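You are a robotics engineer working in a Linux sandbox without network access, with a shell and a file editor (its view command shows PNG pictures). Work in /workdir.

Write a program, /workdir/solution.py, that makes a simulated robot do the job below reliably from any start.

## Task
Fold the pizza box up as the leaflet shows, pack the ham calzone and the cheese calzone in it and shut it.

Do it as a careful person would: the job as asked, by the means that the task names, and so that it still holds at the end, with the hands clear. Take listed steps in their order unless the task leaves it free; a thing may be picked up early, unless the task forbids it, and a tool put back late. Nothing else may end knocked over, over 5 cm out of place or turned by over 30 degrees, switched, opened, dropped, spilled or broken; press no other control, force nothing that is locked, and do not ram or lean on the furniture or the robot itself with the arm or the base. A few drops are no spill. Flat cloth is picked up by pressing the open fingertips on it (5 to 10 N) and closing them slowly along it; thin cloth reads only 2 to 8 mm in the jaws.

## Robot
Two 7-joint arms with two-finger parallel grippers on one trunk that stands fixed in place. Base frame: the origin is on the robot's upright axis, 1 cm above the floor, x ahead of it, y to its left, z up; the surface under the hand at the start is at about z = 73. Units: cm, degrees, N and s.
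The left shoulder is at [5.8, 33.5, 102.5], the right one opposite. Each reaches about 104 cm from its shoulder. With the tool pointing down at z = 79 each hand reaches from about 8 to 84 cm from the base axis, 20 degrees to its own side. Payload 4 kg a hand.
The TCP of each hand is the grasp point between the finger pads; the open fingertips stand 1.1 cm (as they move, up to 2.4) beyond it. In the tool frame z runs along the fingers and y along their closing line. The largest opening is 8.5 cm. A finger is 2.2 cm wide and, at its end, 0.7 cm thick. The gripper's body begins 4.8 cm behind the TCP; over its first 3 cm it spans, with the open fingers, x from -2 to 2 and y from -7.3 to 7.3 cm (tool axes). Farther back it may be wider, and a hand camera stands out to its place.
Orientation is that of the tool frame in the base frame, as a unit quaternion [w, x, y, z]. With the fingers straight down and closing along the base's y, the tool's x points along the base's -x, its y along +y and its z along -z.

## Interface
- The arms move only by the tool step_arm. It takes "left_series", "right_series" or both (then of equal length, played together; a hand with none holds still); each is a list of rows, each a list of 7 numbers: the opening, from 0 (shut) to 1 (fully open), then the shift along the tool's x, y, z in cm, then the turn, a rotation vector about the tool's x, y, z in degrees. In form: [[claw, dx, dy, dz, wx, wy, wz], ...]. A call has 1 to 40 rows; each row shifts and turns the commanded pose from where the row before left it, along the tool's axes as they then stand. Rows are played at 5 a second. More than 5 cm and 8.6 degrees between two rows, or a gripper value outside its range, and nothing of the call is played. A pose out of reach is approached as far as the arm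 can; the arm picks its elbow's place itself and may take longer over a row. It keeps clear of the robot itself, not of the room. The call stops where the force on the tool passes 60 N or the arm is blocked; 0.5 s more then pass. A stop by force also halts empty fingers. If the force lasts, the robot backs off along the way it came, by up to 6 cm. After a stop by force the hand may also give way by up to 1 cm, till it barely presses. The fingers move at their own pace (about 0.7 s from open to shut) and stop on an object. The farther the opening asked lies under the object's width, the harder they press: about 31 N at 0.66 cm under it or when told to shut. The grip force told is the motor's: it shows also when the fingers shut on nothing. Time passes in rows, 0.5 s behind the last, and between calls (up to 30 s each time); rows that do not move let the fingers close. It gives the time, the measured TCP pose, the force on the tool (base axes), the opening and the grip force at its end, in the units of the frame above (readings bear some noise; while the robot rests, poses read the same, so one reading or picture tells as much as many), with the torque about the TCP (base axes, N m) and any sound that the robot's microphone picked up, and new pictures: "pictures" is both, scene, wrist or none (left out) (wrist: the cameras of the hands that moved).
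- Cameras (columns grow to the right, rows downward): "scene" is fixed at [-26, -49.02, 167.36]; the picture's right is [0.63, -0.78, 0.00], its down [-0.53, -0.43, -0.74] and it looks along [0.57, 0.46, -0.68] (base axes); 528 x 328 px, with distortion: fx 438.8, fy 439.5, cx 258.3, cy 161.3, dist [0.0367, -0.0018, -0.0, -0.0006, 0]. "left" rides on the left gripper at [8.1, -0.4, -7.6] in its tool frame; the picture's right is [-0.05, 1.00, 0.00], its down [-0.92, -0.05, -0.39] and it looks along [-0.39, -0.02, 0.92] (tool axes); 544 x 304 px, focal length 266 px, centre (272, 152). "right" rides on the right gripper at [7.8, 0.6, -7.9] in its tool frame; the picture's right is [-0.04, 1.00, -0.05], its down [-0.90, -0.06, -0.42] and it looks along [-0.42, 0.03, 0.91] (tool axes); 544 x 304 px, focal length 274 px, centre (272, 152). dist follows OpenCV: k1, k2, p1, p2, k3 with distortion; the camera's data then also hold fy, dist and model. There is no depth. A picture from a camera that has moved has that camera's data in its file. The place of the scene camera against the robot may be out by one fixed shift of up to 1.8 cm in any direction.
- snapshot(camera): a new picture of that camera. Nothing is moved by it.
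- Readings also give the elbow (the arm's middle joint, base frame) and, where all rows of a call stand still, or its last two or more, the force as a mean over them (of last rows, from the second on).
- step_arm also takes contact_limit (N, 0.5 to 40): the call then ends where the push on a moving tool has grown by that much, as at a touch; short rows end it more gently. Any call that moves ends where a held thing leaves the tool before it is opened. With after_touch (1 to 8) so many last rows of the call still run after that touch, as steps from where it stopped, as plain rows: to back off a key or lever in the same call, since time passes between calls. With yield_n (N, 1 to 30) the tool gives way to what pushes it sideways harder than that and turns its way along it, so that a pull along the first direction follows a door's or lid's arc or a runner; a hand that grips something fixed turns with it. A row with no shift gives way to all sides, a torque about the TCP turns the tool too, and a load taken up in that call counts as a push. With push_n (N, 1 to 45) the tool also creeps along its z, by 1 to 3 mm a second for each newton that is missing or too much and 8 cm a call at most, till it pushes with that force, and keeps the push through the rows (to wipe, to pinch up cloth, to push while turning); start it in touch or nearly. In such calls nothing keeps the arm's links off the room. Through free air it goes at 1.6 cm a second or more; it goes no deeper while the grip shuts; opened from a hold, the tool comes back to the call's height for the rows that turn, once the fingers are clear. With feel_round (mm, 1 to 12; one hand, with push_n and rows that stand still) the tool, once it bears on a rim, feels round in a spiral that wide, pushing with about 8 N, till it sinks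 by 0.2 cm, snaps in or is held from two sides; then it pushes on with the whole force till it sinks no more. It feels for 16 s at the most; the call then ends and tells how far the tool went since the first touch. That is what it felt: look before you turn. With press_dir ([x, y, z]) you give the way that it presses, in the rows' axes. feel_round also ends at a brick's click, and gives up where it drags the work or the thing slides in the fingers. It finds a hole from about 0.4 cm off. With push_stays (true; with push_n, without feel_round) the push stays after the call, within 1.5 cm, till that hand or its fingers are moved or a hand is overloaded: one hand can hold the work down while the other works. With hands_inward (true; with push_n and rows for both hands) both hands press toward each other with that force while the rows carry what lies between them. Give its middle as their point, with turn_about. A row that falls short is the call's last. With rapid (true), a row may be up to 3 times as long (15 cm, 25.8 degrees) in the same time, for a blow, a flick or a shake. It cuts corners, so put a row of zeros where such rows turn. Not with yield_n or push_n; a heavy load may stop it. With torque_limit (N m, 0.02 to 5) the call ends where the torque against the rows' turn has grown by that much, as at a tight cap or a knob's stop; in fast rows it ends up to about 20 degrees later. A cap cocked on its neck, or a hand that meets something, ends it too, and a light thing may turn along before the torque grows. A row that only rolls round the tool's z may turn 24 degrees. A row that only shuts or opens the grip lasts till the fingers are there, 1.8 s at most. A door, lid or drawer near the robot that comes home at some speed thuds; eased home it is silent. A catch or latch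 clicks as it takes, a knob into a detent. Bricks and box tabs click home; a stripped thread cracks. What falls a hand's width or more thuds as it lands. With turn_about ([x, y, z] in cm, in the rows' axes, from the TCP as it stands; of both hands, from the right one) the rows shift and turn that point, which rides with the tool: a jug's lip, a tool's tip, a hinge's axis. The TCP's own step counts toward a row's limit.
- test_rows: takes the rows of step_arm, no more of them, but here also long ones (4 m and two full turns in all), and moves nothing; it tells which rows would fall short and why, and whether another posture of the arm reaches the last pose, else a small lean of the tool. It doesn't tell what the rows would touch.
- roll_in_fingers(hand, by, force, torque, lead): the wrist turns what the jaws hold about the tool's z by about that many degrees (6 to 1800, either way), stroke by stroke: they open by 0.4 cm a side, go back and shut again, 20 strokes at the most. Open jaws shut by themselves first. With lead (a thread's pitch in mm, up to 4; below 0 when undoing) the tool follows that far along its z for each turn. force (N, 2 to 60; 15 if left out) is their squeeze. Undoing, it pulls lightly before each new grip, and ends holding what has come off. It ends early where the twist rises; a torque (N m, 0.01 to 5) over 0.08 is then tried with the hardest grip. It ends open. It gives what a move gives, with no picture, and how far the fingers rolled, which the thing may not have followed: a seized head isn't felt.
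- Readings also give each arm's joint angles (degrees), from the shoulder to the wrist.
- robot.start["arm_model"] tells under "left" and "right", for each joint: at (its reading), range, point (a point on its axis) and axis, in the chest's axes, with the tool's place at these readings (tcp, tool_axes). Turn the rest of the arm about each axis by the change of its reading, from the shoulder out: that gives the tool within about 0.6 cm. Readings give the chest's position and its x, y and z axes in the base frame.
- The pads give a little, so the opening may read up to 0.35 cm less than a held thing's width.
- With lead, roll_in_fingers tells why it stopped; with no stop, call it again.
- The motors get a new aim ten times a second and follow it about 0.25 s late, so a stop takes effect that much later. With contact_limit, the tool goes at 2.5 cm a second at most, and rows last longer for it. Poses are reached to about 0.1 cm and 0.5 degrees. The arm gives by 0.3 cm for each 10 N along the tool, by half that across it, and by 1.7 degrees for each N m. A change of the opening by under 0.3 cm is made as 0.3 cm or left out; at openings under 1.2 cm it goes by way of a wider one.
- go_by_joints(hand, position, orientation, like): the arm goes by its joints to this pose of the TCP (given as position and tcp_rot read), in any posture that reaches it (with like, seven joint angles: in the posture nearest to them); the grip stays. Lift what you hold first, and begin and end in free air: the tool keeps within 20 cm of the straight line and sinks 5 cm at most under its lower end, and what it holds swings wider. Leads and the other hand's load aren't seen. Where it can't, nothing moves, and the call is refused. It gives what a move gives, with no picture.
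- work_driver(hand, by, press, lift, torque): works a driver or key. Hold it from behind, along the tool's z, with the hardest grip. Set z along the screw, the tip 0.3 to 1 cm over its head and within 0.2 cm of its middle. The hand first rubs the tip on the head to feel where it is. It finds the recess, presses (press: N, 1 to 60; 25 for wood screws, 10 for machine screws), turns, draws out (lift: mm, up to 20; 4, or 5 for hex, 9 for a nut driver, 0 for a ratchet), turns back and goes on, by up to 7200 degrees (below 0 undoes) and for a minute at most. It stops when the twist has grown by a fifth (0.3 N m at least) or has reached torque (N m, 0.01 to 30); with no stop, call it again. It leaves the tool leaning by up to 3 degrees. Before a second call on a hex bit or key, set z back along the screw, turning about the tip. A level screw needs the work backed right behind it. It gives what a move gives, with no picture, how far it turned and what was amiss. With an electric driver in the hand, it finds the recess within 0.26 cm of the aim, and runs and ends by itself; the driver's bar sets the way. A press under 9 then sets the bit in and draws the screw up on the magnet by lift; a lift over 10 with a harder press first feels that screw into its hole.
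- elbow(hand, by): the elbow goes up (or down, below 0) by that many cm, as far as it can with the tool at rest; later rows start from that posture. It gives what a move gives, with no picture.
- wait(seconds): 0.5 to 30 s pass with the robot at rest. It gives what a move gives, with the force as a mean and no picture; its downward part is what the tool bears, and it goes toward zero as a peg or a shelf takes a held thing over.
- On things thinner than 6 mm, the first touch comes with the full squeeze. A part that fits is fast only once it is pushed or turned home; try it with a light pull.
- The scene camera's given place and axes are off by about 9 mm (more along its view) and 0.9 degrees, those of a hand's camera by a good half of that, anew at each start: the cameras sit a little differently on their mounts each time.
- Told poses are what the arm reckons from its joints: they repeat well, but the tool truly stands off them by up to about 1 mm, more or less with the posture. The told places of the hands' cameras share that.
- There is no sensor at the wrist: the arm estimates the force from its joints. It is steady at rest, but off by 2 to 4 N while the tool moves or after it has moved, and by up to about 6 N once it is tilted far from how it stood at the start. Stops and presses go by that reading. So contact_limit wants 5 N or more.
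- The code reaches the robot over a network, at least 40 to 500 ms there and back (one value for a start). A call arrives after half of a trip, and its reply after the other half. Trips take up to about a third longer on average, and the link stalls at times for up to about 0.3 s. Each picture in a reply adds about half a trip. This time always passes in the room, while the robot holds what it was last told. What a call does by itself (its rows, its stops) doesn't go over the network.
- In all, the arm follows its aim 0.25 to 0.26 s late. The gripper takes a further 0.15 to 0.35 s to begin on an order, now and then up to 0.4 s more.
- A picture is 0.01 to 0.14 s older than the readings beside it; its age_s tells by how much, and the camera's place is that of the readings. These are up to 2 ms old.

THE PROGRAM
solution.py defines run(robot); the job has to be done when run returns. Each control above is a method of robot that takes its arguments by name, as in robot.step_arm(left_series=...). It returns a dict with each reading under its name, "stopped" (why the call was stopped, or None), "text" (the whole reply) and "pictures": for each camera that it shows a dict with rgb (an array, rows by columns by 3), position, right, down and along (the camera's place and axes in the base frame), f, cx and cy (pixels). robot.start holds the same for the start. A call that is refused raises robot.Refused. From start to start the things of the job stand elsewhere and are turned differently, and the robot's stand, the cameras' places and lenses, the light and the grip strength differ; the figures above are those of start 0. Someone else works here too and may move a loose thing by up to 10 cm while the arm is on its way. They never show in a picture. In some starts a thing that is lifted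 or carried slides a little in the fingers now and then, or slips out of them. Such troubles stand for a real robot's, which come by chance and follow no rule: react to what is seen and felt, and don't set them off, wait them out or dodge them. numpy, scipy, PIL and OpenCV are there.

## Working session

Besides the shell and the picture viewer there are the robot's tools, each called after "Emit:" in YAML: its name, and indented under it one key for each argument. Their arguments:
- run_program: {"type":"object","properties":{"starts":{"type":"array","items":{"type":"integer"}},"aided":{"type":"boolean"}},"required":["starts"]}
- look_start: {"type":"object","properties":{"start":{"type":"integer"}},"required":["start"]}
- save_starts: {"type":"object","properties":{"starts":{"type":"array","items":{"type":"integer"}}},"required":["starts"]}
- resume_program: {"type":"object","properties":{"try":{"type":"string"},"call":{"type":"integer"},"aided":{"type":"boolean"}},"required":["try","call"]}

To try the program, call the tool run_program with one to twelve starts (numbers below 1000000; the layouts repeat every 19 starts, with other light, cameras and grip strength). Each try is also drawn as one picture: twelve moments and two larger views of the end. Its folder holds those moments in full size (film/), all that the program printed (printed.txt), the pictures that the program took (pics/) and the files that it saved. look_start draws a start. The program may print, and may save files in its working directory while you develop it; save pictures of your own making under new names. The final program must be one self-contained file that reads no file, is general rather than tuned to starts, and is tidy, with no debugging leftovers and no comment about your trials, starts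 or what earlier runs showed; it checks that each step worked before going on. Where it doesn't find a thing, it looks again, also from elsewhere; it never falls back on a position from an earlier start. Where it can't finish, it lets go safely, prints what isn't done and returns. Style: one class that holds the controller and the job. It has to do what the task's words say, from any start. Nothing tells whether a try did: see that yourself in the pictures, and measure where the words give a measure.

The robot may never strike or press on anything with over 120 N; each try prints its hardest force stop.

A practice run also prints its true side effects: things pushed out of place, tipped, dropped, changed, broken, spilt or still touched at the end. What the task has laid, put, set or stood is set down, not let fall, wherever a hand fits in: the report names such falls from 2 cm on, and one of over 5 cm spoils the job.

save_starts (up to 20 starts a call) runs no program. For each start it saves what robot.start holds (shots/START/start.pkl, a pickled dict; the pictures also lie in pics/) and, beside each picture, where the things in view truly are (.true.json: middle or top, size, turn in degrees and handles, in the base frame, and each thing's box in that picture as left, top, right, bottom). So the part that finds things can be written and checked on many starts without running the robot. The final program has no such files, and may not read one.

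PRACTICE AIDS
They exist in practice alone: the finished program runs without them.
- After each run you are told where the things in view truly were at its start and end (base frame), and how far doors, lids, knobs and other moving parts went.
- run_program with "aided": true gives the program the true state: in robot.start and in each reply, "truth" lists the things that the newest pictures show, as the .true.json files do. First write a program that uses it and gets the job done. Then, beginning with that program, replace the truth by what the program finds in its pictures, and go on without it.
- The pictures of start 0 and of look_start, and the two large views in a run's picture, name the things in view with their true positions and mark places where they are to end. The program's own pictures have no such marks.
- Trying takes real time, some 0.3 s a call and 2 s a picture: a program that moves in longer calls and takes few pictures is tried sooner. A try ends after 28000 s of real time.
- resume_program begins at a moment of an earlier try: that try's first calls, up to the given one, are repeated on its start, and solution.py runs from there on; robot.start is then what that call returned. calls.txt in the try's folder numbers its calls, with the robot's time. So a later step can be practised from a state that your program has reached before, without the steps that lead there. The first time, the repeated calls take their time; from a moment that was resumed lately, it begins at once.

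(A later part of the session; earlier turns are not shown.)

Emit:
run_program:
  starts: [7]
  aided: true

```text
start 7: the program ran to its end; ended at 34 s after 17 calls; force stops 0; side effects: none; picture: runs/002_start7/film.png
truly, at the start (base frame, cm): pizza box middle [39.6, 21.5, 73.2], turned 8.0 degrees; ham calzone middle [32.0, -9.4, 75.3], turned 131.0 degrees; pizza box inside top [39.5, 21.7, 73.4], turned 8.0 degrees; cheese calzone middle [38.2, -5.9, 75.3], turned -63.0 degrees; pizza box right lid wing middle [45.7, 41.9, 73.2], turned to 0.0 degrees (shut 90.0, open 0.0); pizza box right back ear middle [47.9, 32.5, 73.2], turned to 0.0 degrees (shut 90.0, open 0.0); pizza box lid middle [36.9, 40.4, 73.2], turned to 0.0 degrees (shut 90.0, open 0.0); pizza box back wall middle [38.2, 31.2, 73.2], turned to -0.0 degrees (shut 90.0, open 0.0); pizza box right side middle [49.3, 22.8, 73.2], turned to 0.0 degrees (shut 90.0, open 0.0); baking board middle [35.6, -6.9, 73.5], turned -93.0 degrees; pizza box lid flap middle [35.7, 49.2, 73.2], turned to 0.0 degrees (shut 90.0, open 0.0); pizza box inner wall middle [41.6, 6.9, 73.2], turned to 0.0 degrees (shut 90.0, open 0.0); pizza box wall top middle [41.3, 9.3, 73.2], turned to 0.0 degrees (shut 90.0, open 0.0); box leaflet middle [74.4, 22.2, 86.3], turned -96.0 degrees; pizza box left front ear middle [31.2, 10.2, 73.2], turned to -0.0 degrees (shut 90.0, open 0.0); pizza box front wall middle [40.9, 11.8, 73.2], turned to -0.0 degrees (shut 90.0, open 0.0)
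truly, at the end (base frame, cm): pizza box middle [39.6, 21.5, 73.2], turned 8.0 degrees; ham calzone middle [32.0, -9.4, 75.3], turned 131.0 degrees; pizza box inside top [39.5, 21.7, 73.4], turned 8.0 degrees; cheese calzone middle [38.2, -5.9, 75.3], turned -63.0 degrees; pizza box right lid wing middle [45.7, 41.9, 73.2], turned to 0.0 degrees (shut 90.0, open 0.0); pizza box lid middle [36.9, 40.4, 73.2], turned to 0.0 degrees (shut 90.0, open 0.0); pizza box right back ear middle [47.9, 32.5, 73.2], turned to 0.0 degrees (shut 90.0, open 0.0); pizza box lid flap middle [35.7, 49.2, 73.2], turned to 0.0 degrees (shut 90.0, open 0.0); pizza box back wall middle [38.2, 31.2, 73.2], turned to -0.0 degrees (shut 90.0, open 0.0); pizza box left lid wing middle [28.2, 39.5, 73.2], turned to 0.0 degrees (shut 90.0, open 0.0); pizza box left back ear middle [28.5, 29.8, 73.2], turned to 0.0 degrees (shut 90.0, open 0.0); pizza box right side middle [49.3, 22.8, 73.2], turned to 0.0 degrees (shut 90.0, open 0.0); pizza box left side middle [29.8, 20.2, 73.2], turned to 0.0 degrees (shut 90.0, open 0.0); pizza box right front ear middle [50.6, 12.9, 73.2], turned to -0.0 degrees (shut 90.0, open 0.0); pizza box front wall middle [40.9, 11.8, 73.2], turned to -0.0 degrees (shut 90.0, open 0.0); pizza box wall top middle [41.3, 9.3, 73.2], turned to 0.0 degrees (shut 90.0, open 0.0)
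truly, parts that move: pizza box right lid wing turns from 90 (shut) to 0 (open) degrees: 0 at the start, 0 to 0 on the way, 0 at the end; pizza box right back ear turns from 90 (shut) to 0 (open) degrees: 0 at the start, 0 to 0 on the way, 0 at the end; pizza box lid turns from 90 (shut) to 0 (open) degrees: 0 at the start, 0 to 0 on the way, 0 at the end; pizza box back wall turns from 90 (shut) to 0 (open) degrees: -0 at the start, -0 to -0 on the way, -0 at the end; pizza box right side turns from 90 (shut) to 0 (open) degrees: 0 at the start, 0 to 0 on the way, 0 at the end; pizza box lid flap turns from 90 (shut) to 0 (open) degrees: 0 at the start, 0 to 0 on the way, 0 at the end; pizza box inner wall turns from 90 (shut) to 0 (open) degrees: 0 at the start, 0 to 0 on the way, 0 at the end; pizza box wall top turns from 90 (shut) to 0 (open) degrees: 0 at the start, 0 to 0 on the way, 0 at the end
 'size': [12.6, 11.6], 'yaw': 8.0}, {'name': 'cheese calzone', 'centre': [38.2, -5.9, 75.3], 'size': [10.4, 4.8, 2.5], 'yaw': -63.0, 'tilt': 0, 'foot_top_z': [74.0, 76.5]}, {'name': 'pizza box right lid wing', 'centre': [45.7, 41.9, 73.2], 'handles': [[46.6, 43.0, 73.2]], 'moves': 'turns', 'axis': [0.14, -0.99, 0.0], 'pivot': [44.1, 41.4, 73.2], 'now': 0.0, 'shut_open': [90.0, 0.0]}, {'name': 'pizza box lid', 'centre': [36.9, 40.4, 73.2], 'moves': 'turns', 'axis': [0.99, 0.14, 0.0], 'pivot': [37.9, 33.3, 73.2], 'now': 0.0, 'shut_open': [90.0, 0.0]}, {'name': 'pizza box right back ear', 'centre': [47.9, 32.5, 73.2], 'handles': [[47.3, 34.2, 73.2]], 'moves': 'turns', 'axis': [0.99, 0.14, 0.0], 'pivot': [48.3, 30.1, 73.2], 'now': 0.0, 'shut_open': [90.0, 0.0]}, {'name': 'pizza box lid flap', 'centre': [35.7, 49.2, 73.2], 'handles': [[35.6, 50.2, 73.2]], 'moves': 'turns', 'axis':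 [0.99, 0.14, 0.0], 'pivot': [36.0, 47.5, 73.2], 'now': 0.0, 'shut_open': [90.0, 0.0]}, {'name': 'pizza box back wall', 'centre': [38.2, 31.2, 73.2], 'moves': 'turns', 'axis': [0.99, 0.14, 0.0], 'pivot': [38.5, 29.1, 73.2], 'now': -0.0, 'shut_open': [90.0, 0.0]}, {'name': 'pizza box left lid wing', 'centre': [28.2, 39.5, 73.2], 'handles': [[27.0, 40.3, 73.2]], 'moves': 'turns', 'axis': [-0.14, 0.99, 0.0], 'pivot': [29.8, 39.5, 73.2], 'now': 0.0, 'shut_open': [90.0, 0.0]}, {'name': 'pizza box left back ear', 'centre': [28.5, 29.8, 73.2], 'handles': [[29.2, 31.7, 73.2]], 'moves': 'turns', 'axis': [0.99, 0.14, 0.0], 'pivot': [28.8, 27.4, 73.2], 'now': 0.0, 'shut_open': [90.0, 0.0]}, {'name': 'pizza box right side', 'centre': [49.3, 22.8, 73.2], 'moves': 'turns', 'axis': [0.14, -0.99, 0.0], 'pivot': [47.1, 22.6, 73.2], 'now': 0.0, 'shut_open': [90.0, 0.0]}, {'name': 'pizza box left side', 'centre': [29.8, 20.2, 73.2], 'moves': 'turns', 'axis': [-0.14, 0.99, 0.0], 'pivot': [32.0, 20.5, 73.2], 'now': 0.0, 'shut_open': [90.0, 0.0]}, {'name': 'pizza box right front ear', 'centre': [50.6, 12.9, 73.2], 'handles': [[50.5, 10.8, 73.2]], 'moves': 'turns', 'axis': [-0.99, -0.14, 0.0], 'pivot': [50.4, 15.6, 73.2], 'now': -0.0, 'shut_open': [90.0, 0.0]}, {'name': 'pizza box front wall', 'centre': [40.9, 11.8, 73.2], 'moves': 'turns', 'axis': [-0.99, -0.14, 0.0], 'pivot': [40.6, 13.9, 73.2], 'now': -0.0, 'shut_open': [90.0, 0.0]}, {'name': 'pizza box wall top', 'centre': [41.3, 9.3, 73.2], 'moves': 'turns', 'axis': [-0.99, -0.14, 0.0], 'pivot': [41.2, 9.7, 73.2], 'now': 0.0, 'shut_open': [90.0, 0.0]}]
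```

```bash
cd /workdir; ls runs/ runs/002_start7 runs/002_start7/*/; cat runs/002_start7/calls.txt; cut -c1-600 runs/002_start7/printed.txt
cat > dev/mont.py <<'E'
import sys
from PIL import Image, ImageDraw
out=sys.argv[1]; cols=int(sys.argv[2]); sc=float(sys.argv[3]); fs=sys.argv[4:]
ims=[Image.open(f).convert('RGB') for f in fs]
ims=[im.resize((int(im.width*sc),int(im.height*sc)),Image.LANCZOS) for im in ims]
w=max(i.width for i in ims);h=max(i.height for i in ims)
W=Image.new('RGB',(w*cols,h*((len(ims)+cols-1)//cols)))
for j,im in enumerate(ims):
    ImageDraw.Draw(im).text((3,3),'/'.join(fs[j].split('/')[-3:]),fill=(255,0,0))
    W.paste(im,((j%cols)*w,(j//cols)*h))
W.save(out)
E
python3 dev/mont.py v/a.png 3 1 runs/002_start7/pics/*left.png
```

```text
runs/:
002_start7

runs/002_start7:
calls.txt
film
film.png
pics
printed.txt
solution.py

runs/002_start7/film/:
00_0s.png
01_4s.png
02_4s.png
03_10s.png
04_16s.png
05_16s.png
06_21s.png
07_21s.png
08_29s.png
09_34s.png
10_34s.png
11_34s.png

runs/002_start7/pics/:
000_left.json
000_left.png
000_right.json
000_right.png
000_scene.json
000_scene.png
002_left.json
002_left.png
002_scene.json
002_scene.png
003_left.json
003_left.png
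004_left.json
004_left.png
005_left.json
005_left.png
007_left.json
007_left.png
008_left.json
008_left.png
009_left.json
009_left.png
011_left.json
011_left.png
012_left.json
012_left.png
013_left.json
013_left.png
015_left.json
015_left.png
016_left.json
016_left.png
017_left.json
017_left.png
019_left.json
019_left.png
020_left.json
020_left.png
021_left.json
021_left.png
1 1.2 s step_arm
2 4.0 s step_arm
3 6.5 s step_arm
4 8.4 s step_arm
5 10.2 s step_arm
6 12.0 s step_arm
7 13.9 s step_arm
8 15.7 s step_arm
9 17.6 s step_arm
10 19.4 s step_arm
11 21.2 s step_arm
12 23.4 s step_arm
13 26.0 s step_arm
14 28.6 s step_arm
15 30.4 s step_arm
16 32.3 s step_arm
17 34.1 s step_arm
['Refused', 'start']
[{'name': 'pizza box', 'centre': [39.6, 21.5, 73.2], 'size': [15.3, 15.3, 0.3], 'yaw': 8.0, 'tilt': 0, 'foot_top_z': [73.1, 73.4]}, {'name': 'ham calzone', 'centre': [32.0, -9.4, 75.3], 'size': [10.4, 4.8, 2.5], 'yaw': 131.0, 'tilt': 0, 'foot_top_z': [74.0, 76.5]}, {'name': 'pizza box inside', 'top': [39.5, 21.7, 73.4], 'size': [12.6, 11.6], 'yaw': 8.0}, {'name': 'cheese calzone', 'centre': [38.2, -5.9, 75.3], 'size': [10.4, 4.8, 2.5], 'yaw': -63.0, 'tilt': 0, 'foot_top_z': [74.0, 76.5]}, {'name': 'pizza box right lid wing', 'centre': [45.7, 41.9, 73.2], 'handles': [[46.6, 43.0, 73.2]], 'moves
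right [ 37. -12. 110.] [36.92, -11.99, 110.01] [-1.0, 1.1, 0.6] 8.51 1.2
left [ 52.  24. 102.] [51.99, 24.01, 102.02] [1.5, -0.5, 0.2] 8.51 4.0
t: 4.0
left_position: [51.99, 24.01, 102.02]
left_tcp_rot: [0.301, -0.001, 0.954, 0.001]
left_wrist_force: [1.5, -0.5, 0.2]
left_mean force: [1.36, -0.69, 0.14]
left_wrist_torque: [0.09, 0.07, 0.18]
left_width: 8.51
left_finger_force: 0.0
left_joint angles: [89.2, 12.2, 84.3, 120.1, -16.9, 24.5, -175.8]
left_elbow: [7.21, 23.5, 143.51]
right_position: [36.94, -11.98, 110.02]
right_tcp_rot: [0.0, 0.0, 1.0, 0.0]
right_wrist_force: [0.7, 0.2, 0.8]
right_mean force: [0.54, 0.25, 0.92]
right_wrist_torque: [-0.08, 0.01, -0.15]
right_width: 8.51
right_finger_force: 0.1
right_joint angles: [32.4, 8.4, -1.8, 87.3, 0.3, 84.2, 145.7]
right_elbow: [11.5, -30.19, 144.11]
left joints allow a turn about the tool's z of: [360.0, -50.0]
chest position: [0.01, -0.0, 102.49]
chest axes: [[1.0, 0.0, 0.0], [0.0, 1.0, 0.0], [0.0, 0.0, 1.0]]
left [ 66.4  36.  101. ] [66.44, 35.95, 100.97] [2.1, -1.5, -1.4] 8.51 6.5
left [ 65.5  27.  101. ] [65.51, 27.01, 100.99] [1.4, -1.4, -2.1] 8.51 8.4
left [ 64.6  18.  101. ] [64.54, 18.05, 100.88] [0.5, -1.4, 0.5] 8.51 10.2
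left [ 63.7   9.  101. ] [63.76, 8.94, 101.05] [2.9, -0.6, 1.5] 8.51 12.0
left [58.7  9.  94. ] [58.65, 9.01, 94.02] [0.6, -2.0, -0.7] 8.51 13.9
left [59.6 18.  94. ] [59.56, 18.03, 93.95] [1.6, -1.8, 0.0] 8.51 15.7
left [60.5 27.  94. ] [60.47, 27.04, 94.09] [1.2, -2.5, -0.8] 8.51 17.6
left [61.4 36.  94. ] [61.39, 35.93, 93.97] [-0.3, -0.5, 1.2] 8.51 19.4
left [56. 32. 88.] [55.98, 32.06, 88.06] [1.0, 0.2, -0.3] 8.51 21.2
left [54.2 14.  88. ] [54.24, 13.97, 87.89] [2.0, -1.5, 0.6] 8.51 23.4
left [ 42.  28. 100.] [41.96, 27.96, 100.13] [1.1, 0.5, -1.2] 8.51 26.0
left [44. 10. 84.] [44.0, 9.94, 83.88] [0.5, 1.2, -1.3] 8.51 28.6
left [44. 20. 84.] [43.98, 20.05, 84.09] [-0.2, 1.3, 1.6] 8.51 30.4
left [44. 30. 84.] [43.99, 30.03, 84.04] [1.2, 0.2, 1.8] 8.51 32.3
left [44. 42. 84.] [43.89, 42.01, 84.01] [1.6, -0.6, 0.1] 8.51 34.1
dict_keys(['stopped', 'text', 't', 'left_position', 'left_tcp_rot', 'left_wrist_force', 'left_mean force', 'left_wrist_torque', 'left_width', 'left_finger_force', 'left_joint angles', 'left_elbow', 'right_position', 'right_tcp_rot', 'right_wrist_force', 'right_mean force', 'right_wrist_torque', 'right_width', 'right_finger_force', 'right_joint angles', 'right_elbow', "left joints allow a turn about the tool's z of", 'chest position', 'chest axes', 'truth', 'pictures'])
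[{'name': 'pizza box', 'centre': [39.6, 21.5, 73.2], 'size': [15.3, 15.3, 0.3], 'yaw': 8.0, 'tilt': 0, 'foot_top_z': [73.1, 73.4]}, {'name': 'ham calzone', 'centre': [32.0, -9.4, 75.3], 'size': [10.4, 4.8, 2.5], 'yaw': 131.0, 'tilt': 0, 'foot_top_z': [74.0, 76.5]}, {'name': 'pizza box inside', 'top': [39.5, 21.7, 73.4], 'size': [12.6, 11.6], 'yaw': 8.0}, {'name': 'cheese calzone', 'centre': [38.2, -5.9, 75.3], 'size': [10.4, 4.8, 2.5], 'yaw': -63.0, 'tilt': 0, 'foot_top_z': [74.0, 76.5]}, {'name': 'pizza box right lid wing', 'centre': [45.7, 41.9, 73.2], 'handles': [[46.6, 43.0, 73.2]], 'moves
```

View /workdir/v/a.png

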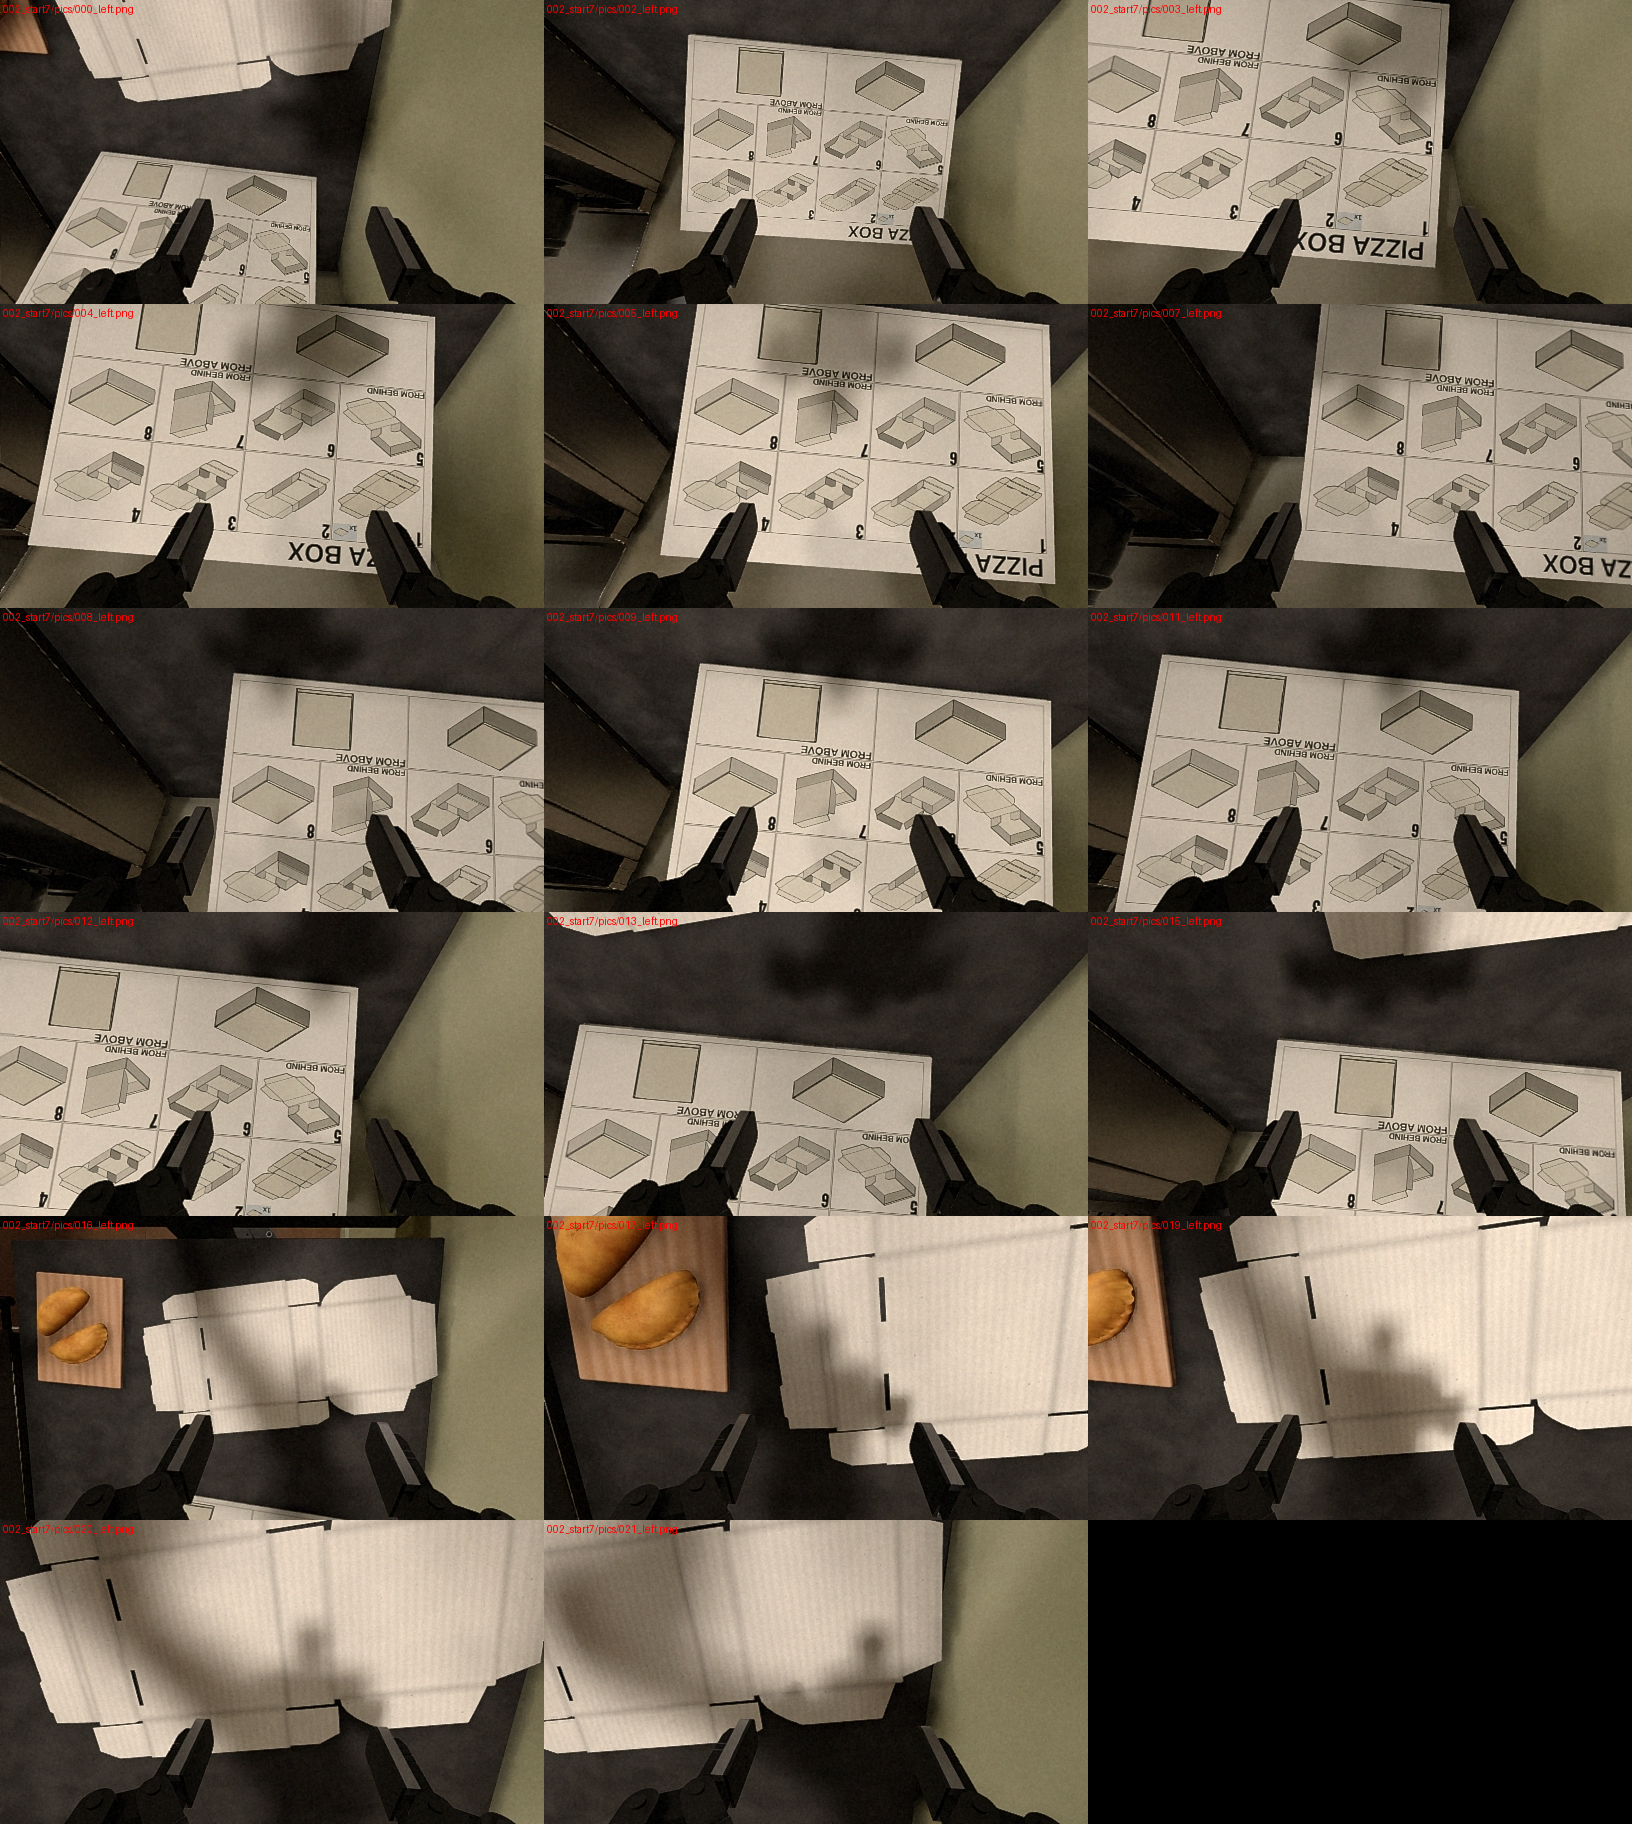

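```bash
cd /workdir && python3 - <<'E'
import cv2, numpy as np
fs=['003','004','005','007','009','011','012']
ims=[cv2.imread(f'runs/002_start7/pics/{f}_left.png') for f in fs]
ref=ims[2]
src=np.float32([[511,279],[116,250],[157,-15],[505,22]])
dst=np.float32([[0,0],[1680,0],[1680,1200],[0,1200]])
H0=cv2.getPerspectiveTransform(src,dst)
sift=cv2.SIFT_create()
up=lambda im: cv2.resize(im,None,fx=2,fy=2,interpolation=cv2.INTER_CUBIC)
k0,d0=sift.detectAndCompute(ref,None)
acc=[]
for im in ims:
    k,d=sift.detectAndCompute(im,None)
    m=[a for a,b in cv2.BFMatcher().knnMatch(d,d0,k=2) if a.distance<0.75*b.distance and (np.hypot(*np.subtract(k[a.queryIdx].pt,k0[a.trainIdx].pt))>3 or im is ref)]
    H,_=cv2.findHomography(np.float32([k[a.queryIdx].pt for a in m]),np.float32([k0[a.trainIdx].pt for a in m]),cv2.RANSAC,0.7)
    g=cv2.cvtColor(im,cv2.COLOR_BGR2GRAY).astype(np.float32)
    bg=cv2.morphologyEx(g,cv2.MORPH_CLOSE,np.ones((5,5)))
    ok=cv2.erode((bg>70).astype(np.uint8),np.ones((7,7)))
    w=cv2.warpPerspective(g,H0@H,(1680,1200),flags=cv2.INTER_LANCZOS4); o=cv2.warpPerspective(ok,H0@H,(1680,1200))
    w[o==0]=np.nan; acc.append(w)
a=np.nan_to_num(np.nanmean(acc,0))
a=a+1.5*(a-cv2.GaussianBlur(a,(0,0),3))
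cv2.imwrite('v/leaflet.png',np.clip(a*1.25,0,255))
E
```

```text
<stdin>:21: RuntimeWarning: Mean of empty slice
[ WARN:0@0.669] global loadsave.cpp:1063 imwrite_ Unsupported depth image for selected encoder is fallbacked to CV_8U.
```

View /workdir/v/leaflet.png

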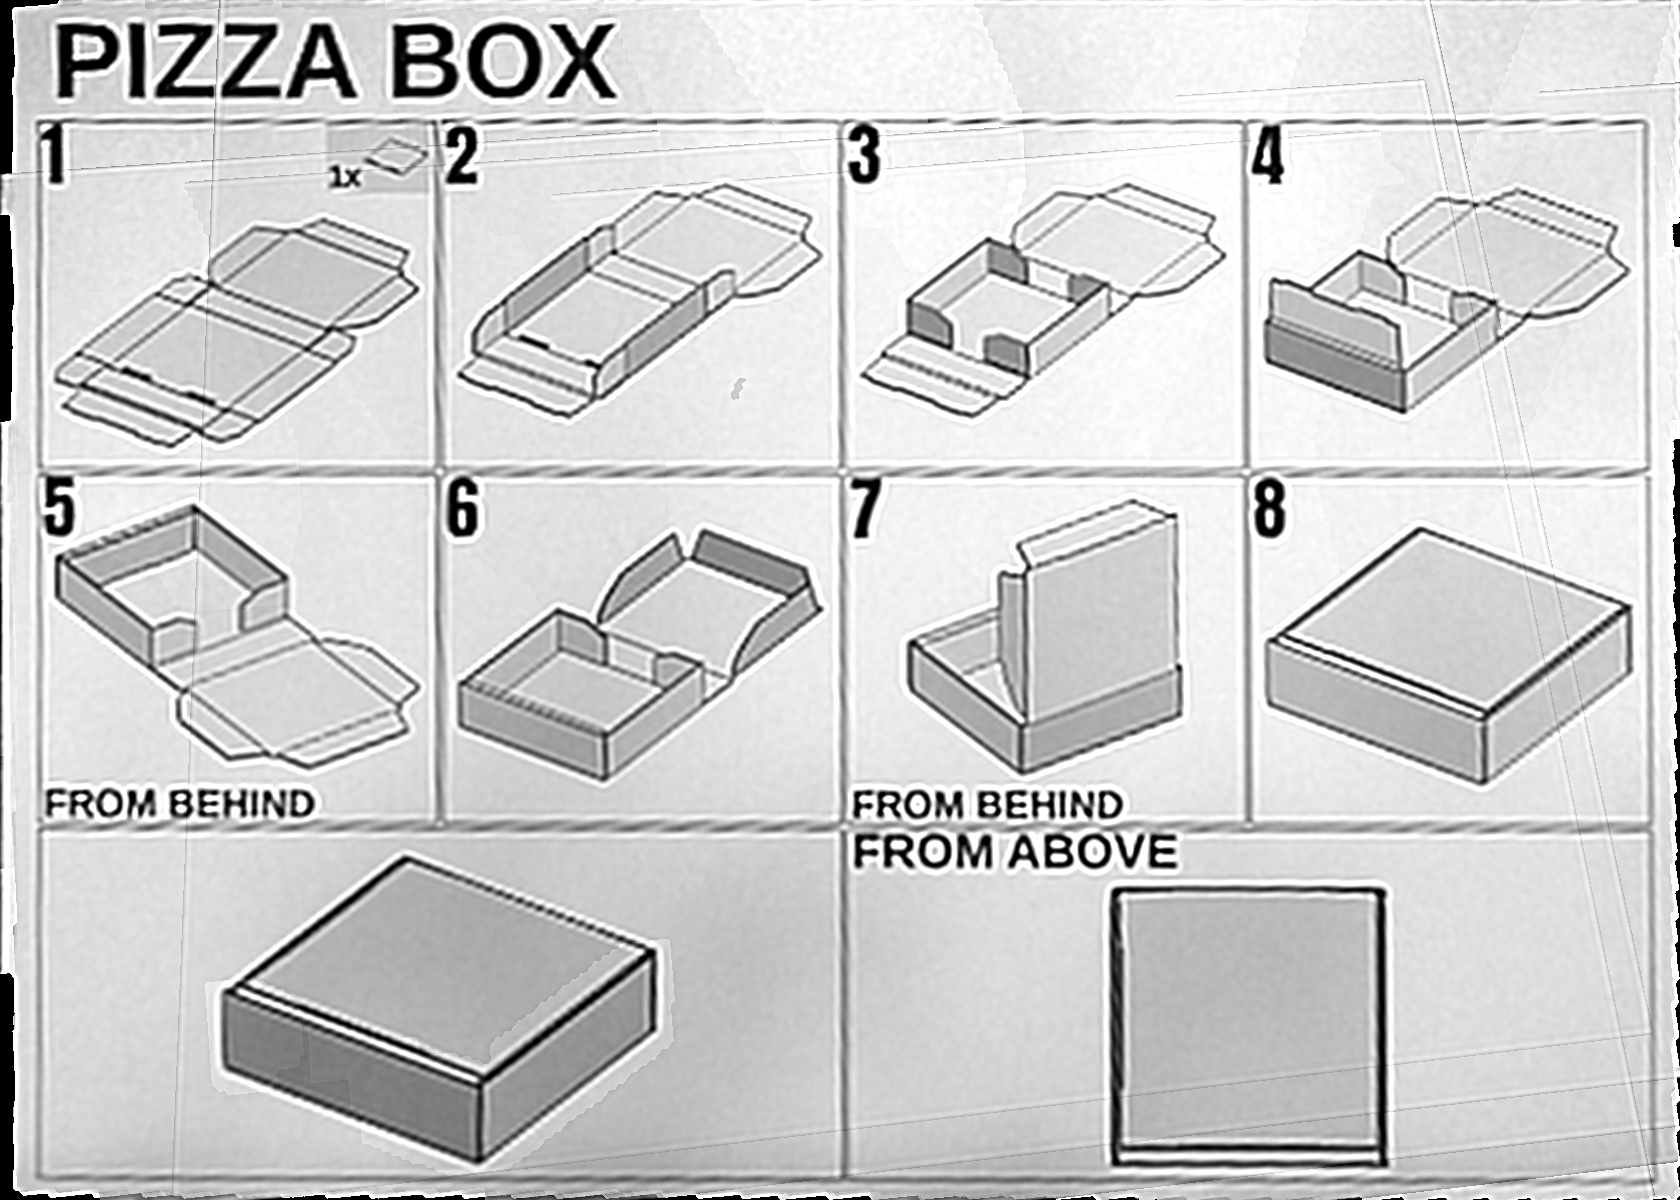

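Emit:
save_starts:
  starts: [19,38,57,26,45,23,42,22,41,33,52,1000,2001,3002,4003,5004]

```text
shots/19: start.pkl, pics/000_scene.true.json, pics/000_right.true.json, pics/000_left.true.json
shots/38: start.pkl, pics/000_scene.true.json, pics/000_right.true.json, pics/000_left.true.json
shots/57: start.pkl, pics/000_scene.true.json, pics/000_right.true.json, pics/000_left.true.json
shots/26: start.pkl, pics/000_scene.true.json, pics/000_right.true.json, pics/000_left.true.json
shots/45: start.pkl, pics/000_scene.true.json, pics/000_right.true.json, pics/000_left.true.json
shots/23: start.pkl, pics/000_scene.true.json, pics/000_right.true.json, pics/000_left.true.json
shots/42: start.pkl, pics/000_scene.true.json, pics/000_right.true.json, pics/000_left.true.json
shots/22: start.pkl, pics/000_scene.true.json, pics/000_right.true.json, pics/000_left.true.json
shots/41: start.pkl, pics/000_scene.true.json, pics/000_right.true.json, pics/000_left.true.json
shots/33: start.pkl, pics/000_scene.true.json, pics/000_right.true.json, pics/000_left.true.json
shots/52: start.pkl, pics/000_scene.true.json, pics/000_right.true.json, pics/000_left.true.json
shots/1000: start.pkl, pics/000_scene.true.json, pics/000_right.true.json, pics/000_left.true.json
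shots/2001: start.pkl, pics/000_scene.true.json, pics/000_right.true.json, pics/000_left.true.json
shots/3002: start.pkl, pics/000_scene.true.json, pics/000_right.true.json, pics/000_left.true.json
shots/4003: start.pkl, pics/000_scene.true.json, pics/000_right.true.json, pics/000_left.true.json
shots/5004: start.pkl, pics/000_scene.true.json, pics/000_right.true.json, pics/000_left.true.json
```

```bash
cd /workdir && cat > dev/tr.py <<'E'
import json,numpy as np,glob
def truth(i):
    T={}
    for c in ('scene','left','right'):
        for t in json.load(open(f'/workdir/shots/{i}/pics/000_{c}.true.json'))['things']: T[t['name']]=t
    return T
def starts(): return sorted([int(p.split('/')[-1]) for p in glob.glob('/workdir/shots/*')],key=lambda i:(i%19,i))
E
cd dev; python3 - <<'E'
from tr import *
acc={}
for i in starts():
    T=truth(i)
    if i>18 or i in (0,7,4,3,14): print(i%19,i,[(n.replace('pizza ','')[:5],T[n]['centre'],T[n]['size'],T[n]['yaw']) for n in ('pizza box','ham calzone','cheese calzone','baking board','box leaflet') if n in T])
    b=T['pizza box']; 
    if b['size'][0]!=15.3: continue
    c=np.array(b['centre'])
    mid=[np.array(T[n][k])-c for n in T if n.replace('pizza box ','') in('lid','lid flap','back wall','front wall','wall top','inner wall') for k in('centre','pivot')]
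    u=np.linalg.svd(np.array(mid)[:,:2])[2][0]; a=np.radians(b['yaw'])
    if u@[-np.sin(a),np.cos(a)]<0:u=-u
    R=np.array([[u[1],u[0],0],[-u[0],u[1],0],[0,0,1]])
    for n,t in T.items():
        if 'pivot' in t:
            acc.setdefault(n,[]).append(np.r_[R.T@(t['centre']-c),R.T@(t['pivot']-c),R.T@t['axis'],R.T@(t.get('handles',[c])[0]-c)])
np.set_printoptions(precision=2,suppress=True,linewidth=200)
for n,v in acc.items(): print(n.ljust(28),len(v),np.mean(v,0))
E
```

```text
0 0 [('box', [42.9, 13.3, 73.2], [15.3, 15.3, 0.3], -129.0), ('ham c', [43.5, -13.1, 75.2], [10.4, 4.8, 2.5], 135.0), ('chees', [32.9, -13.6, 75.2], [10.4, 4.8, 2.5], 67.0), ('bakin', [38.5, -12.9, 73.5], [14.1, 20.0, 0.9], -96.0)]
0 19 [('box', [42.9, 13.3, 73.2], [15.3, 15.3, 0.3], -129.0), ('ham c', [43.5, -13.1, 75.2], [10.4, 4.8, 2.5], 135.0), ('chees', [32.9, -13.6, 75.2], [10.4, 4.8, 2.5], 67.0), ('bakin', [38.5, -12.9, 73.5], [14.1, 20.0, 0.9], -96.0)]
0 38 [('box', [42.9, 13.3, 73.2], [15.3, 15.3, 0.3], -129.0), ('ham c', [43.5, -13.1, 75.2], [10.4, 4.8, 2.5], 135.0), ('chees', [32.9, -13.6, 75.2], [10.4, 4.8, 2.5], 67.0)]
0 57 [('box', [42.9, 13.3, 73.2], [15.3, 15.3, 0.3], -129.0), ('ham c', [43.5, -13.1, 75.2], [10.4, 4.8, 2.5], 135.0), ('chees', [32.9, -13.6, 75.2], [10.4, 4.8, 2.5], 67.0), ('bakin', [38.5, -12.9, 73.5], [14.1, 20.0, 0.9], -96.0)]
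0 3002 [('box', [42.9, 13.3, 73.2], [15.3, 15.3, 0.3], -129.0), ('ham c', [43.5, -13.1, 75.2], [10.4, 4.8, 2.5], 135.0), ('chees', [32.9, -13.6, 75.2], [10.4, 4.8, 2.5], 67.0), ('bakin', [38.5, -12.9, 73.5], [14.1, 20.0, 0.9], -96.0)]
3 3 [('box', [55.8, 29.1, 73.8], [15.3, 15.3, 0.3], -25.0), ('ham c', [76.3, 6.2, 75.9], [10.4, 4.8, 2.5], -60.0), ('chees', [83.7, 8.6, 75.9], [10.4, 4.8, 2.5], -70.0)]
3 22 [('box', [55.8, 29.1, 73.8], [15.3, 15.3, 0.3], -25.0), ('ham c', [76.3, 6.2, 75.9], [10.4, 4.8, 2.5], -60.0), ('chees', [83.7, 8.6, 75.9], [10.4, 4.8, 2.5], -70.0)]
3 41 [('box', [55.8, 29.1, 73.8], [15.3, 15.3, 0.3], -25.0), ('ham c', [76.3, 6.2, 75.9], [10.4, 4.8, 2.5], -60.0), ('chees', [83.7, 8.6, 75.9], [10.4, 4.8, 2.5], -70.0)]
4 4 [('box', [68.7, 12.4, 74.7], [15.3, 15.3, 0.3], 25.0), ('ham c', [62.6, -11.3, 76.9], [10.4, 4.8, 2.5], 115.0), ('chees', [70.9, -16.0, 76.9], [10.4, 4.8, 2.5], 75.0), ('bakin', [67.6, -14.4, 75.1], [14.8, 19.6, 1.0], 79.0)]
4 23 [('box', [68.7, 12.4, 74.7], [15.3, 15.3, 0.3], 25.0), ('ham c', [62.6, -11.3, 76.9], [10.4, 4.8, 2.5], 115.0), ('chees', [70.9, -16.0, 76.9], [10.4, 4.8, 2.5], 75.0)]
4 42 [('box', [68.7, 12.4, 74.7], [15.3, 15.3, 0.3], 25.0), ('ham c', [62.6, -11.3, 76.9], [10.4, 4.8, 2.5], 115.0), ('chees', [71.0, -16.0, 76.9], [10.4, 4.8, 2.5], 75.0), ('bakin', [67.6, -14.3, 75.1], [14.8, 19.6, 1.0], 79.0)]
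6 2001 [('box', [43.0, 18.3, 75.0], [15.3, 15.3, 0.3], -45.0), ('ham c', [51.7, -8.1, 77.2], [10.4, 4.8, 2.5], 126.0), ('chees', [41.5, -10.2, 77.2], [10.4, 4.8, 2.5], 56.0), ('bakin', [46.7, -8.9, 75.4], [13.8, 19.7, 1.0], -88.0)]
7 7 [('box', [39.6, 21.5, 73.2], [15.3, 15.3, 0.3], 8.0), ('ham c', [32.0, -9.4, 75.3], [10.4, 4.8, 2.5], 131.0), ('chees', [38.2, -5.9, 75.3], [10.4, 4.8, 2.5], -63.0), ('bakin', [35.6, -6.9, 73.5], [14.8, 18.2, 0.9], -93.0), ('box l', [74.4, 22.2, 86.3], [42.0, 19.3, 26.5], -96.0)]
7 26 [('box', [39.6, 21.5, 73.2], [15.3, 15.3, 0.3], 8.0), ('ham c', [32.0, -9.4, 75.3], [10.4, 4.8, 2.5], 131.0), ('chees', [38.2, -5.9, 75.3], [10.4, 4.8, 2.5], -63.0), ('bakin', [35.6, -6.9, 73.5], [14.8, 18.2, 0.9], -93.0)]
7 45 [('box', [39.6, 21.5, 73.2], [15.3, 15.3, 0.3], 8.0), ('ham c', [32.0, -9.4, 75.3], [10.4, 4.8, 2.5], 131.0), ('chees', [38.2, -5.9, 75.3], [10.4, 4.8, 2.5], -63.0), ('bakin', [35.6, -6.9, 73.5], [14.8, 18.2, 0.9], -93.0), ('box l', [74.4, 22.2, 86.3], [42.0, 19.3, 26.5], -96.0)]
7 5004 [('box', [39.6, 21.5, 73.2], [15.3, 15.3, 0.3], 8.0), ('ham c', [32.0, -9.4, 75.3], [10.4, 4.8, 2.5], 131.0), ('chees', [38.2, -5.9, 75.3], [10.4, 4.8, 2.5], -63.0), ('bakin', [35.6, -6.9, 73.5], [14.8, 18.2, 0.9], -93.0)]
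12 1000 [('box', [54.7, 13.1, 75.1], [15.3, 15.3, 0.3], -98.0), ('ham c', [65.6, -7.0, 77.2], [10.4, 4.8, 2.5], 45.0), ('chees', [74.1, -13.3, 77.2], [10.4, 4.8, 2.5], -152.0), ('bakin', [71.0, -10.7, 75.4], [14.9, 18.7, 1.0], -113.0)]
13 4003 [('box', [56.8, 14.8, 73.4], [15.3, 15.3, 0.3], -101.0), ('ham c', [70.0, -11.2, 75.5], [10.4, 4.8, 2.5], 156.0), ('chees', [81.3, -9.4, 75.5], [10.4, 4.8, 2.5], -67.0), ('bakin', [75.4, -11.7, 73.8], [13.3, 17.8, 1.0], 98.0)]
14 14 [('box', [52.1, 37.0, 74.9], [15.3, 15.3, 0.3], -87.0), ('ham c', [56.0, 7.6, 77.0], [10.4, 4.8, 2.5], 169.0), ('chees', [59.8, 17.0, 77.0], [10.4, 4.8, 2.5], 32.0)]
14 33 [('box', [52.1, 37.0, 74.9], [15.3, 15.3, 0.3], -87.0), ('ham c', [56.0, 7.6, 77.0], [10.4, 4.8, 2.5], 169.0), ('chees', [59.8, 17.0, 77.0], [10.4, 4.8, 2.5], 32.0)]
14 52 [('box', [52.1, 37.0, 74.9], [15.3, 15.3, 0.3], -87.0), ('ham c', [56.0, 7.6, 77.0], [10.4, 4.8, 2.5], 169.0), ('chees', [59.8, 17.0, 77.0], [10.4, 4.8, 2.5], 32.0)]
pizza box left side          31 [-9.83  0.    0.   -7.67  0.    0.    0.    1.    0.    0.    0.    0.  ]
pizza box right lid wing     19 [ 8.84 19.37  0.    7.19 19.1   0.    0.   -1.    0.    9.91 20.33  0.  ]
pizza box left back ear      32 [-9.8   9.76  0.   -9.9   7.31  0.    1.   -0.    0.   -8.92 11.58  0.  ]
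pizza box left front ear     31 [ -9.82 -10.04   0.    -9.89  -7.33   0.    -1.     0.     0.    -8.93 -12.12   0.  ]
pizza box back wall          35 [-0.03  9.82  0.   -0.02  7.66  0.    1.    0.    0.    0.    0.    0.  ]
pizza box front wall         33 [-0.   -9.83  0.   -0.01 -7.67  0.   -1.   -0.    0.    0.    0.    0.  ]
pizza box right back ear     30 [ 9.77  9.76  0.    9.85  7.33  0.    1.    0.    0.    9.37 11.57  0.  ]
pizza box lid flap           14 [-0.01 27.96  0.    0.01 26.26  0.    1.    0.    0.    0.   28.97  0.  ]
pizza box wall top           31 [ -0.   -12.33   0.    -0.02 -11.95   0.    -1.    -0.     0.     0.     0.     0.  ]
pizza box lid                27 [-0.02 19.12  0.   -0.02 11.95  0.    1.    0.    0.    0.    0.    0.  ]
pizza box left lid wing      28 [-8.85 19.41  0.   -7.22 19.13  0.    0.    1.    0.   -9.91 20.35  0.  ]
pizza box right side         30 [ 9.8   0.    0.    7.63  0.    0.   -0.   -1.    0.    0.    0.    0.  ]
pizza box inner wall         28 [ -0.02 -14.78   0.    -0.02 -12.63   0.    -1.     0.     0.    -0.01 -16.06   0.  ]
pizza box right front ear    21 [  9.78 -10.04   0.     9.85  -7.33   0.    -1.     0.     0.     9.36 -12.13   0.  ]
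```

```bash
cd /workdir && cat >> dev/tr.py <<'E'
import cv2
def loadpic(p):
    d=json.load(open(p.replace('.png','.json'))); d={k:(np.array(v) if isinstance(v,list) else v) for k,v in d.items()}
    d['rgb']=cv2.imread(p)[:,:,::-1].copy(); return d
def proj(pic,P):
    d=np.asarray(P,float)-pic['position']; z=d@pic['along']; z=np.where(z<1e-3,1e-3,z); x=d@pic['right']/z; y=d@pic['down']/z
    if 'dist' in pic:
        k1,k2,p1,p2,k3=pic['dist']; r=np.minimum(x*x+y*y,3); k=1+k1*r+k2*r*r+k3*r**3
        x,y=x*k+2*p1*x*y+p2*(r+2*x*x),y*k+p1*(r+2*y*y)+2*p2*x*y
    return np.stack([pic['cx']+pic['f']*x,pic['cy']+pic.get('fy',pic['f'])*y],-1)
def ortho(pic,c,yaw,xr,yr,s):
    xs=np.arange(xr[0],xr[1],1/s); ys=np.arange(yr[0],yr[1],1/s)
    Y,X=np.meshgrid(ys,xs); a=np.radians(yaw)
    P=np.stack([c[0]+X*np.cos(a)-Y*np.sin(a),c[1]+X*np.sin(a)+Y*np.cos(a),np.full_like(X,c[2])],-1)
    uv=(proj(pic,P)-0.5).astype(np.float32)
    return cv2.remap(pic['rgb'],uv[...,0],uv[...,1],cv2.INTER_CUBIC)
E
cd dev; python3 - <<'E'
from tr import *
o=[]
for f,yr in (('017',(-20,4)),('020',(4,32))):
    p=loadpic(f'../runs/002_start7/pics/{f}_left.png')
    o.append(ortho(p,[39.58,21.52,73.38],7.9,(-14,14),yr,32))
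p=loadpic(f'../runs/002_start7/pics/016_left.png')
im=np.vstack([np.hstack(o),ortho(p,[39.58,21.52,73.38],7.9,(-14,14),(-20,32),32)]).copy()
for k in range(0,57):
    im[:,min(k*32,im.shape[1]-1)]=im[:,min(k*32,im.shape[1]-1)]*0.7+np.array([0,0,76] if k%5 else [76,0,0]); 
    r=min(k*32,im.shape[0]-1); im[r]=im[r]*0.7+np.array([0,0,76] if (k%28-14)%5 else [76,0,0])
cv2.imwrite('../v/a.png',im[:,:,::-1])
E
```

```text
(no output)
```

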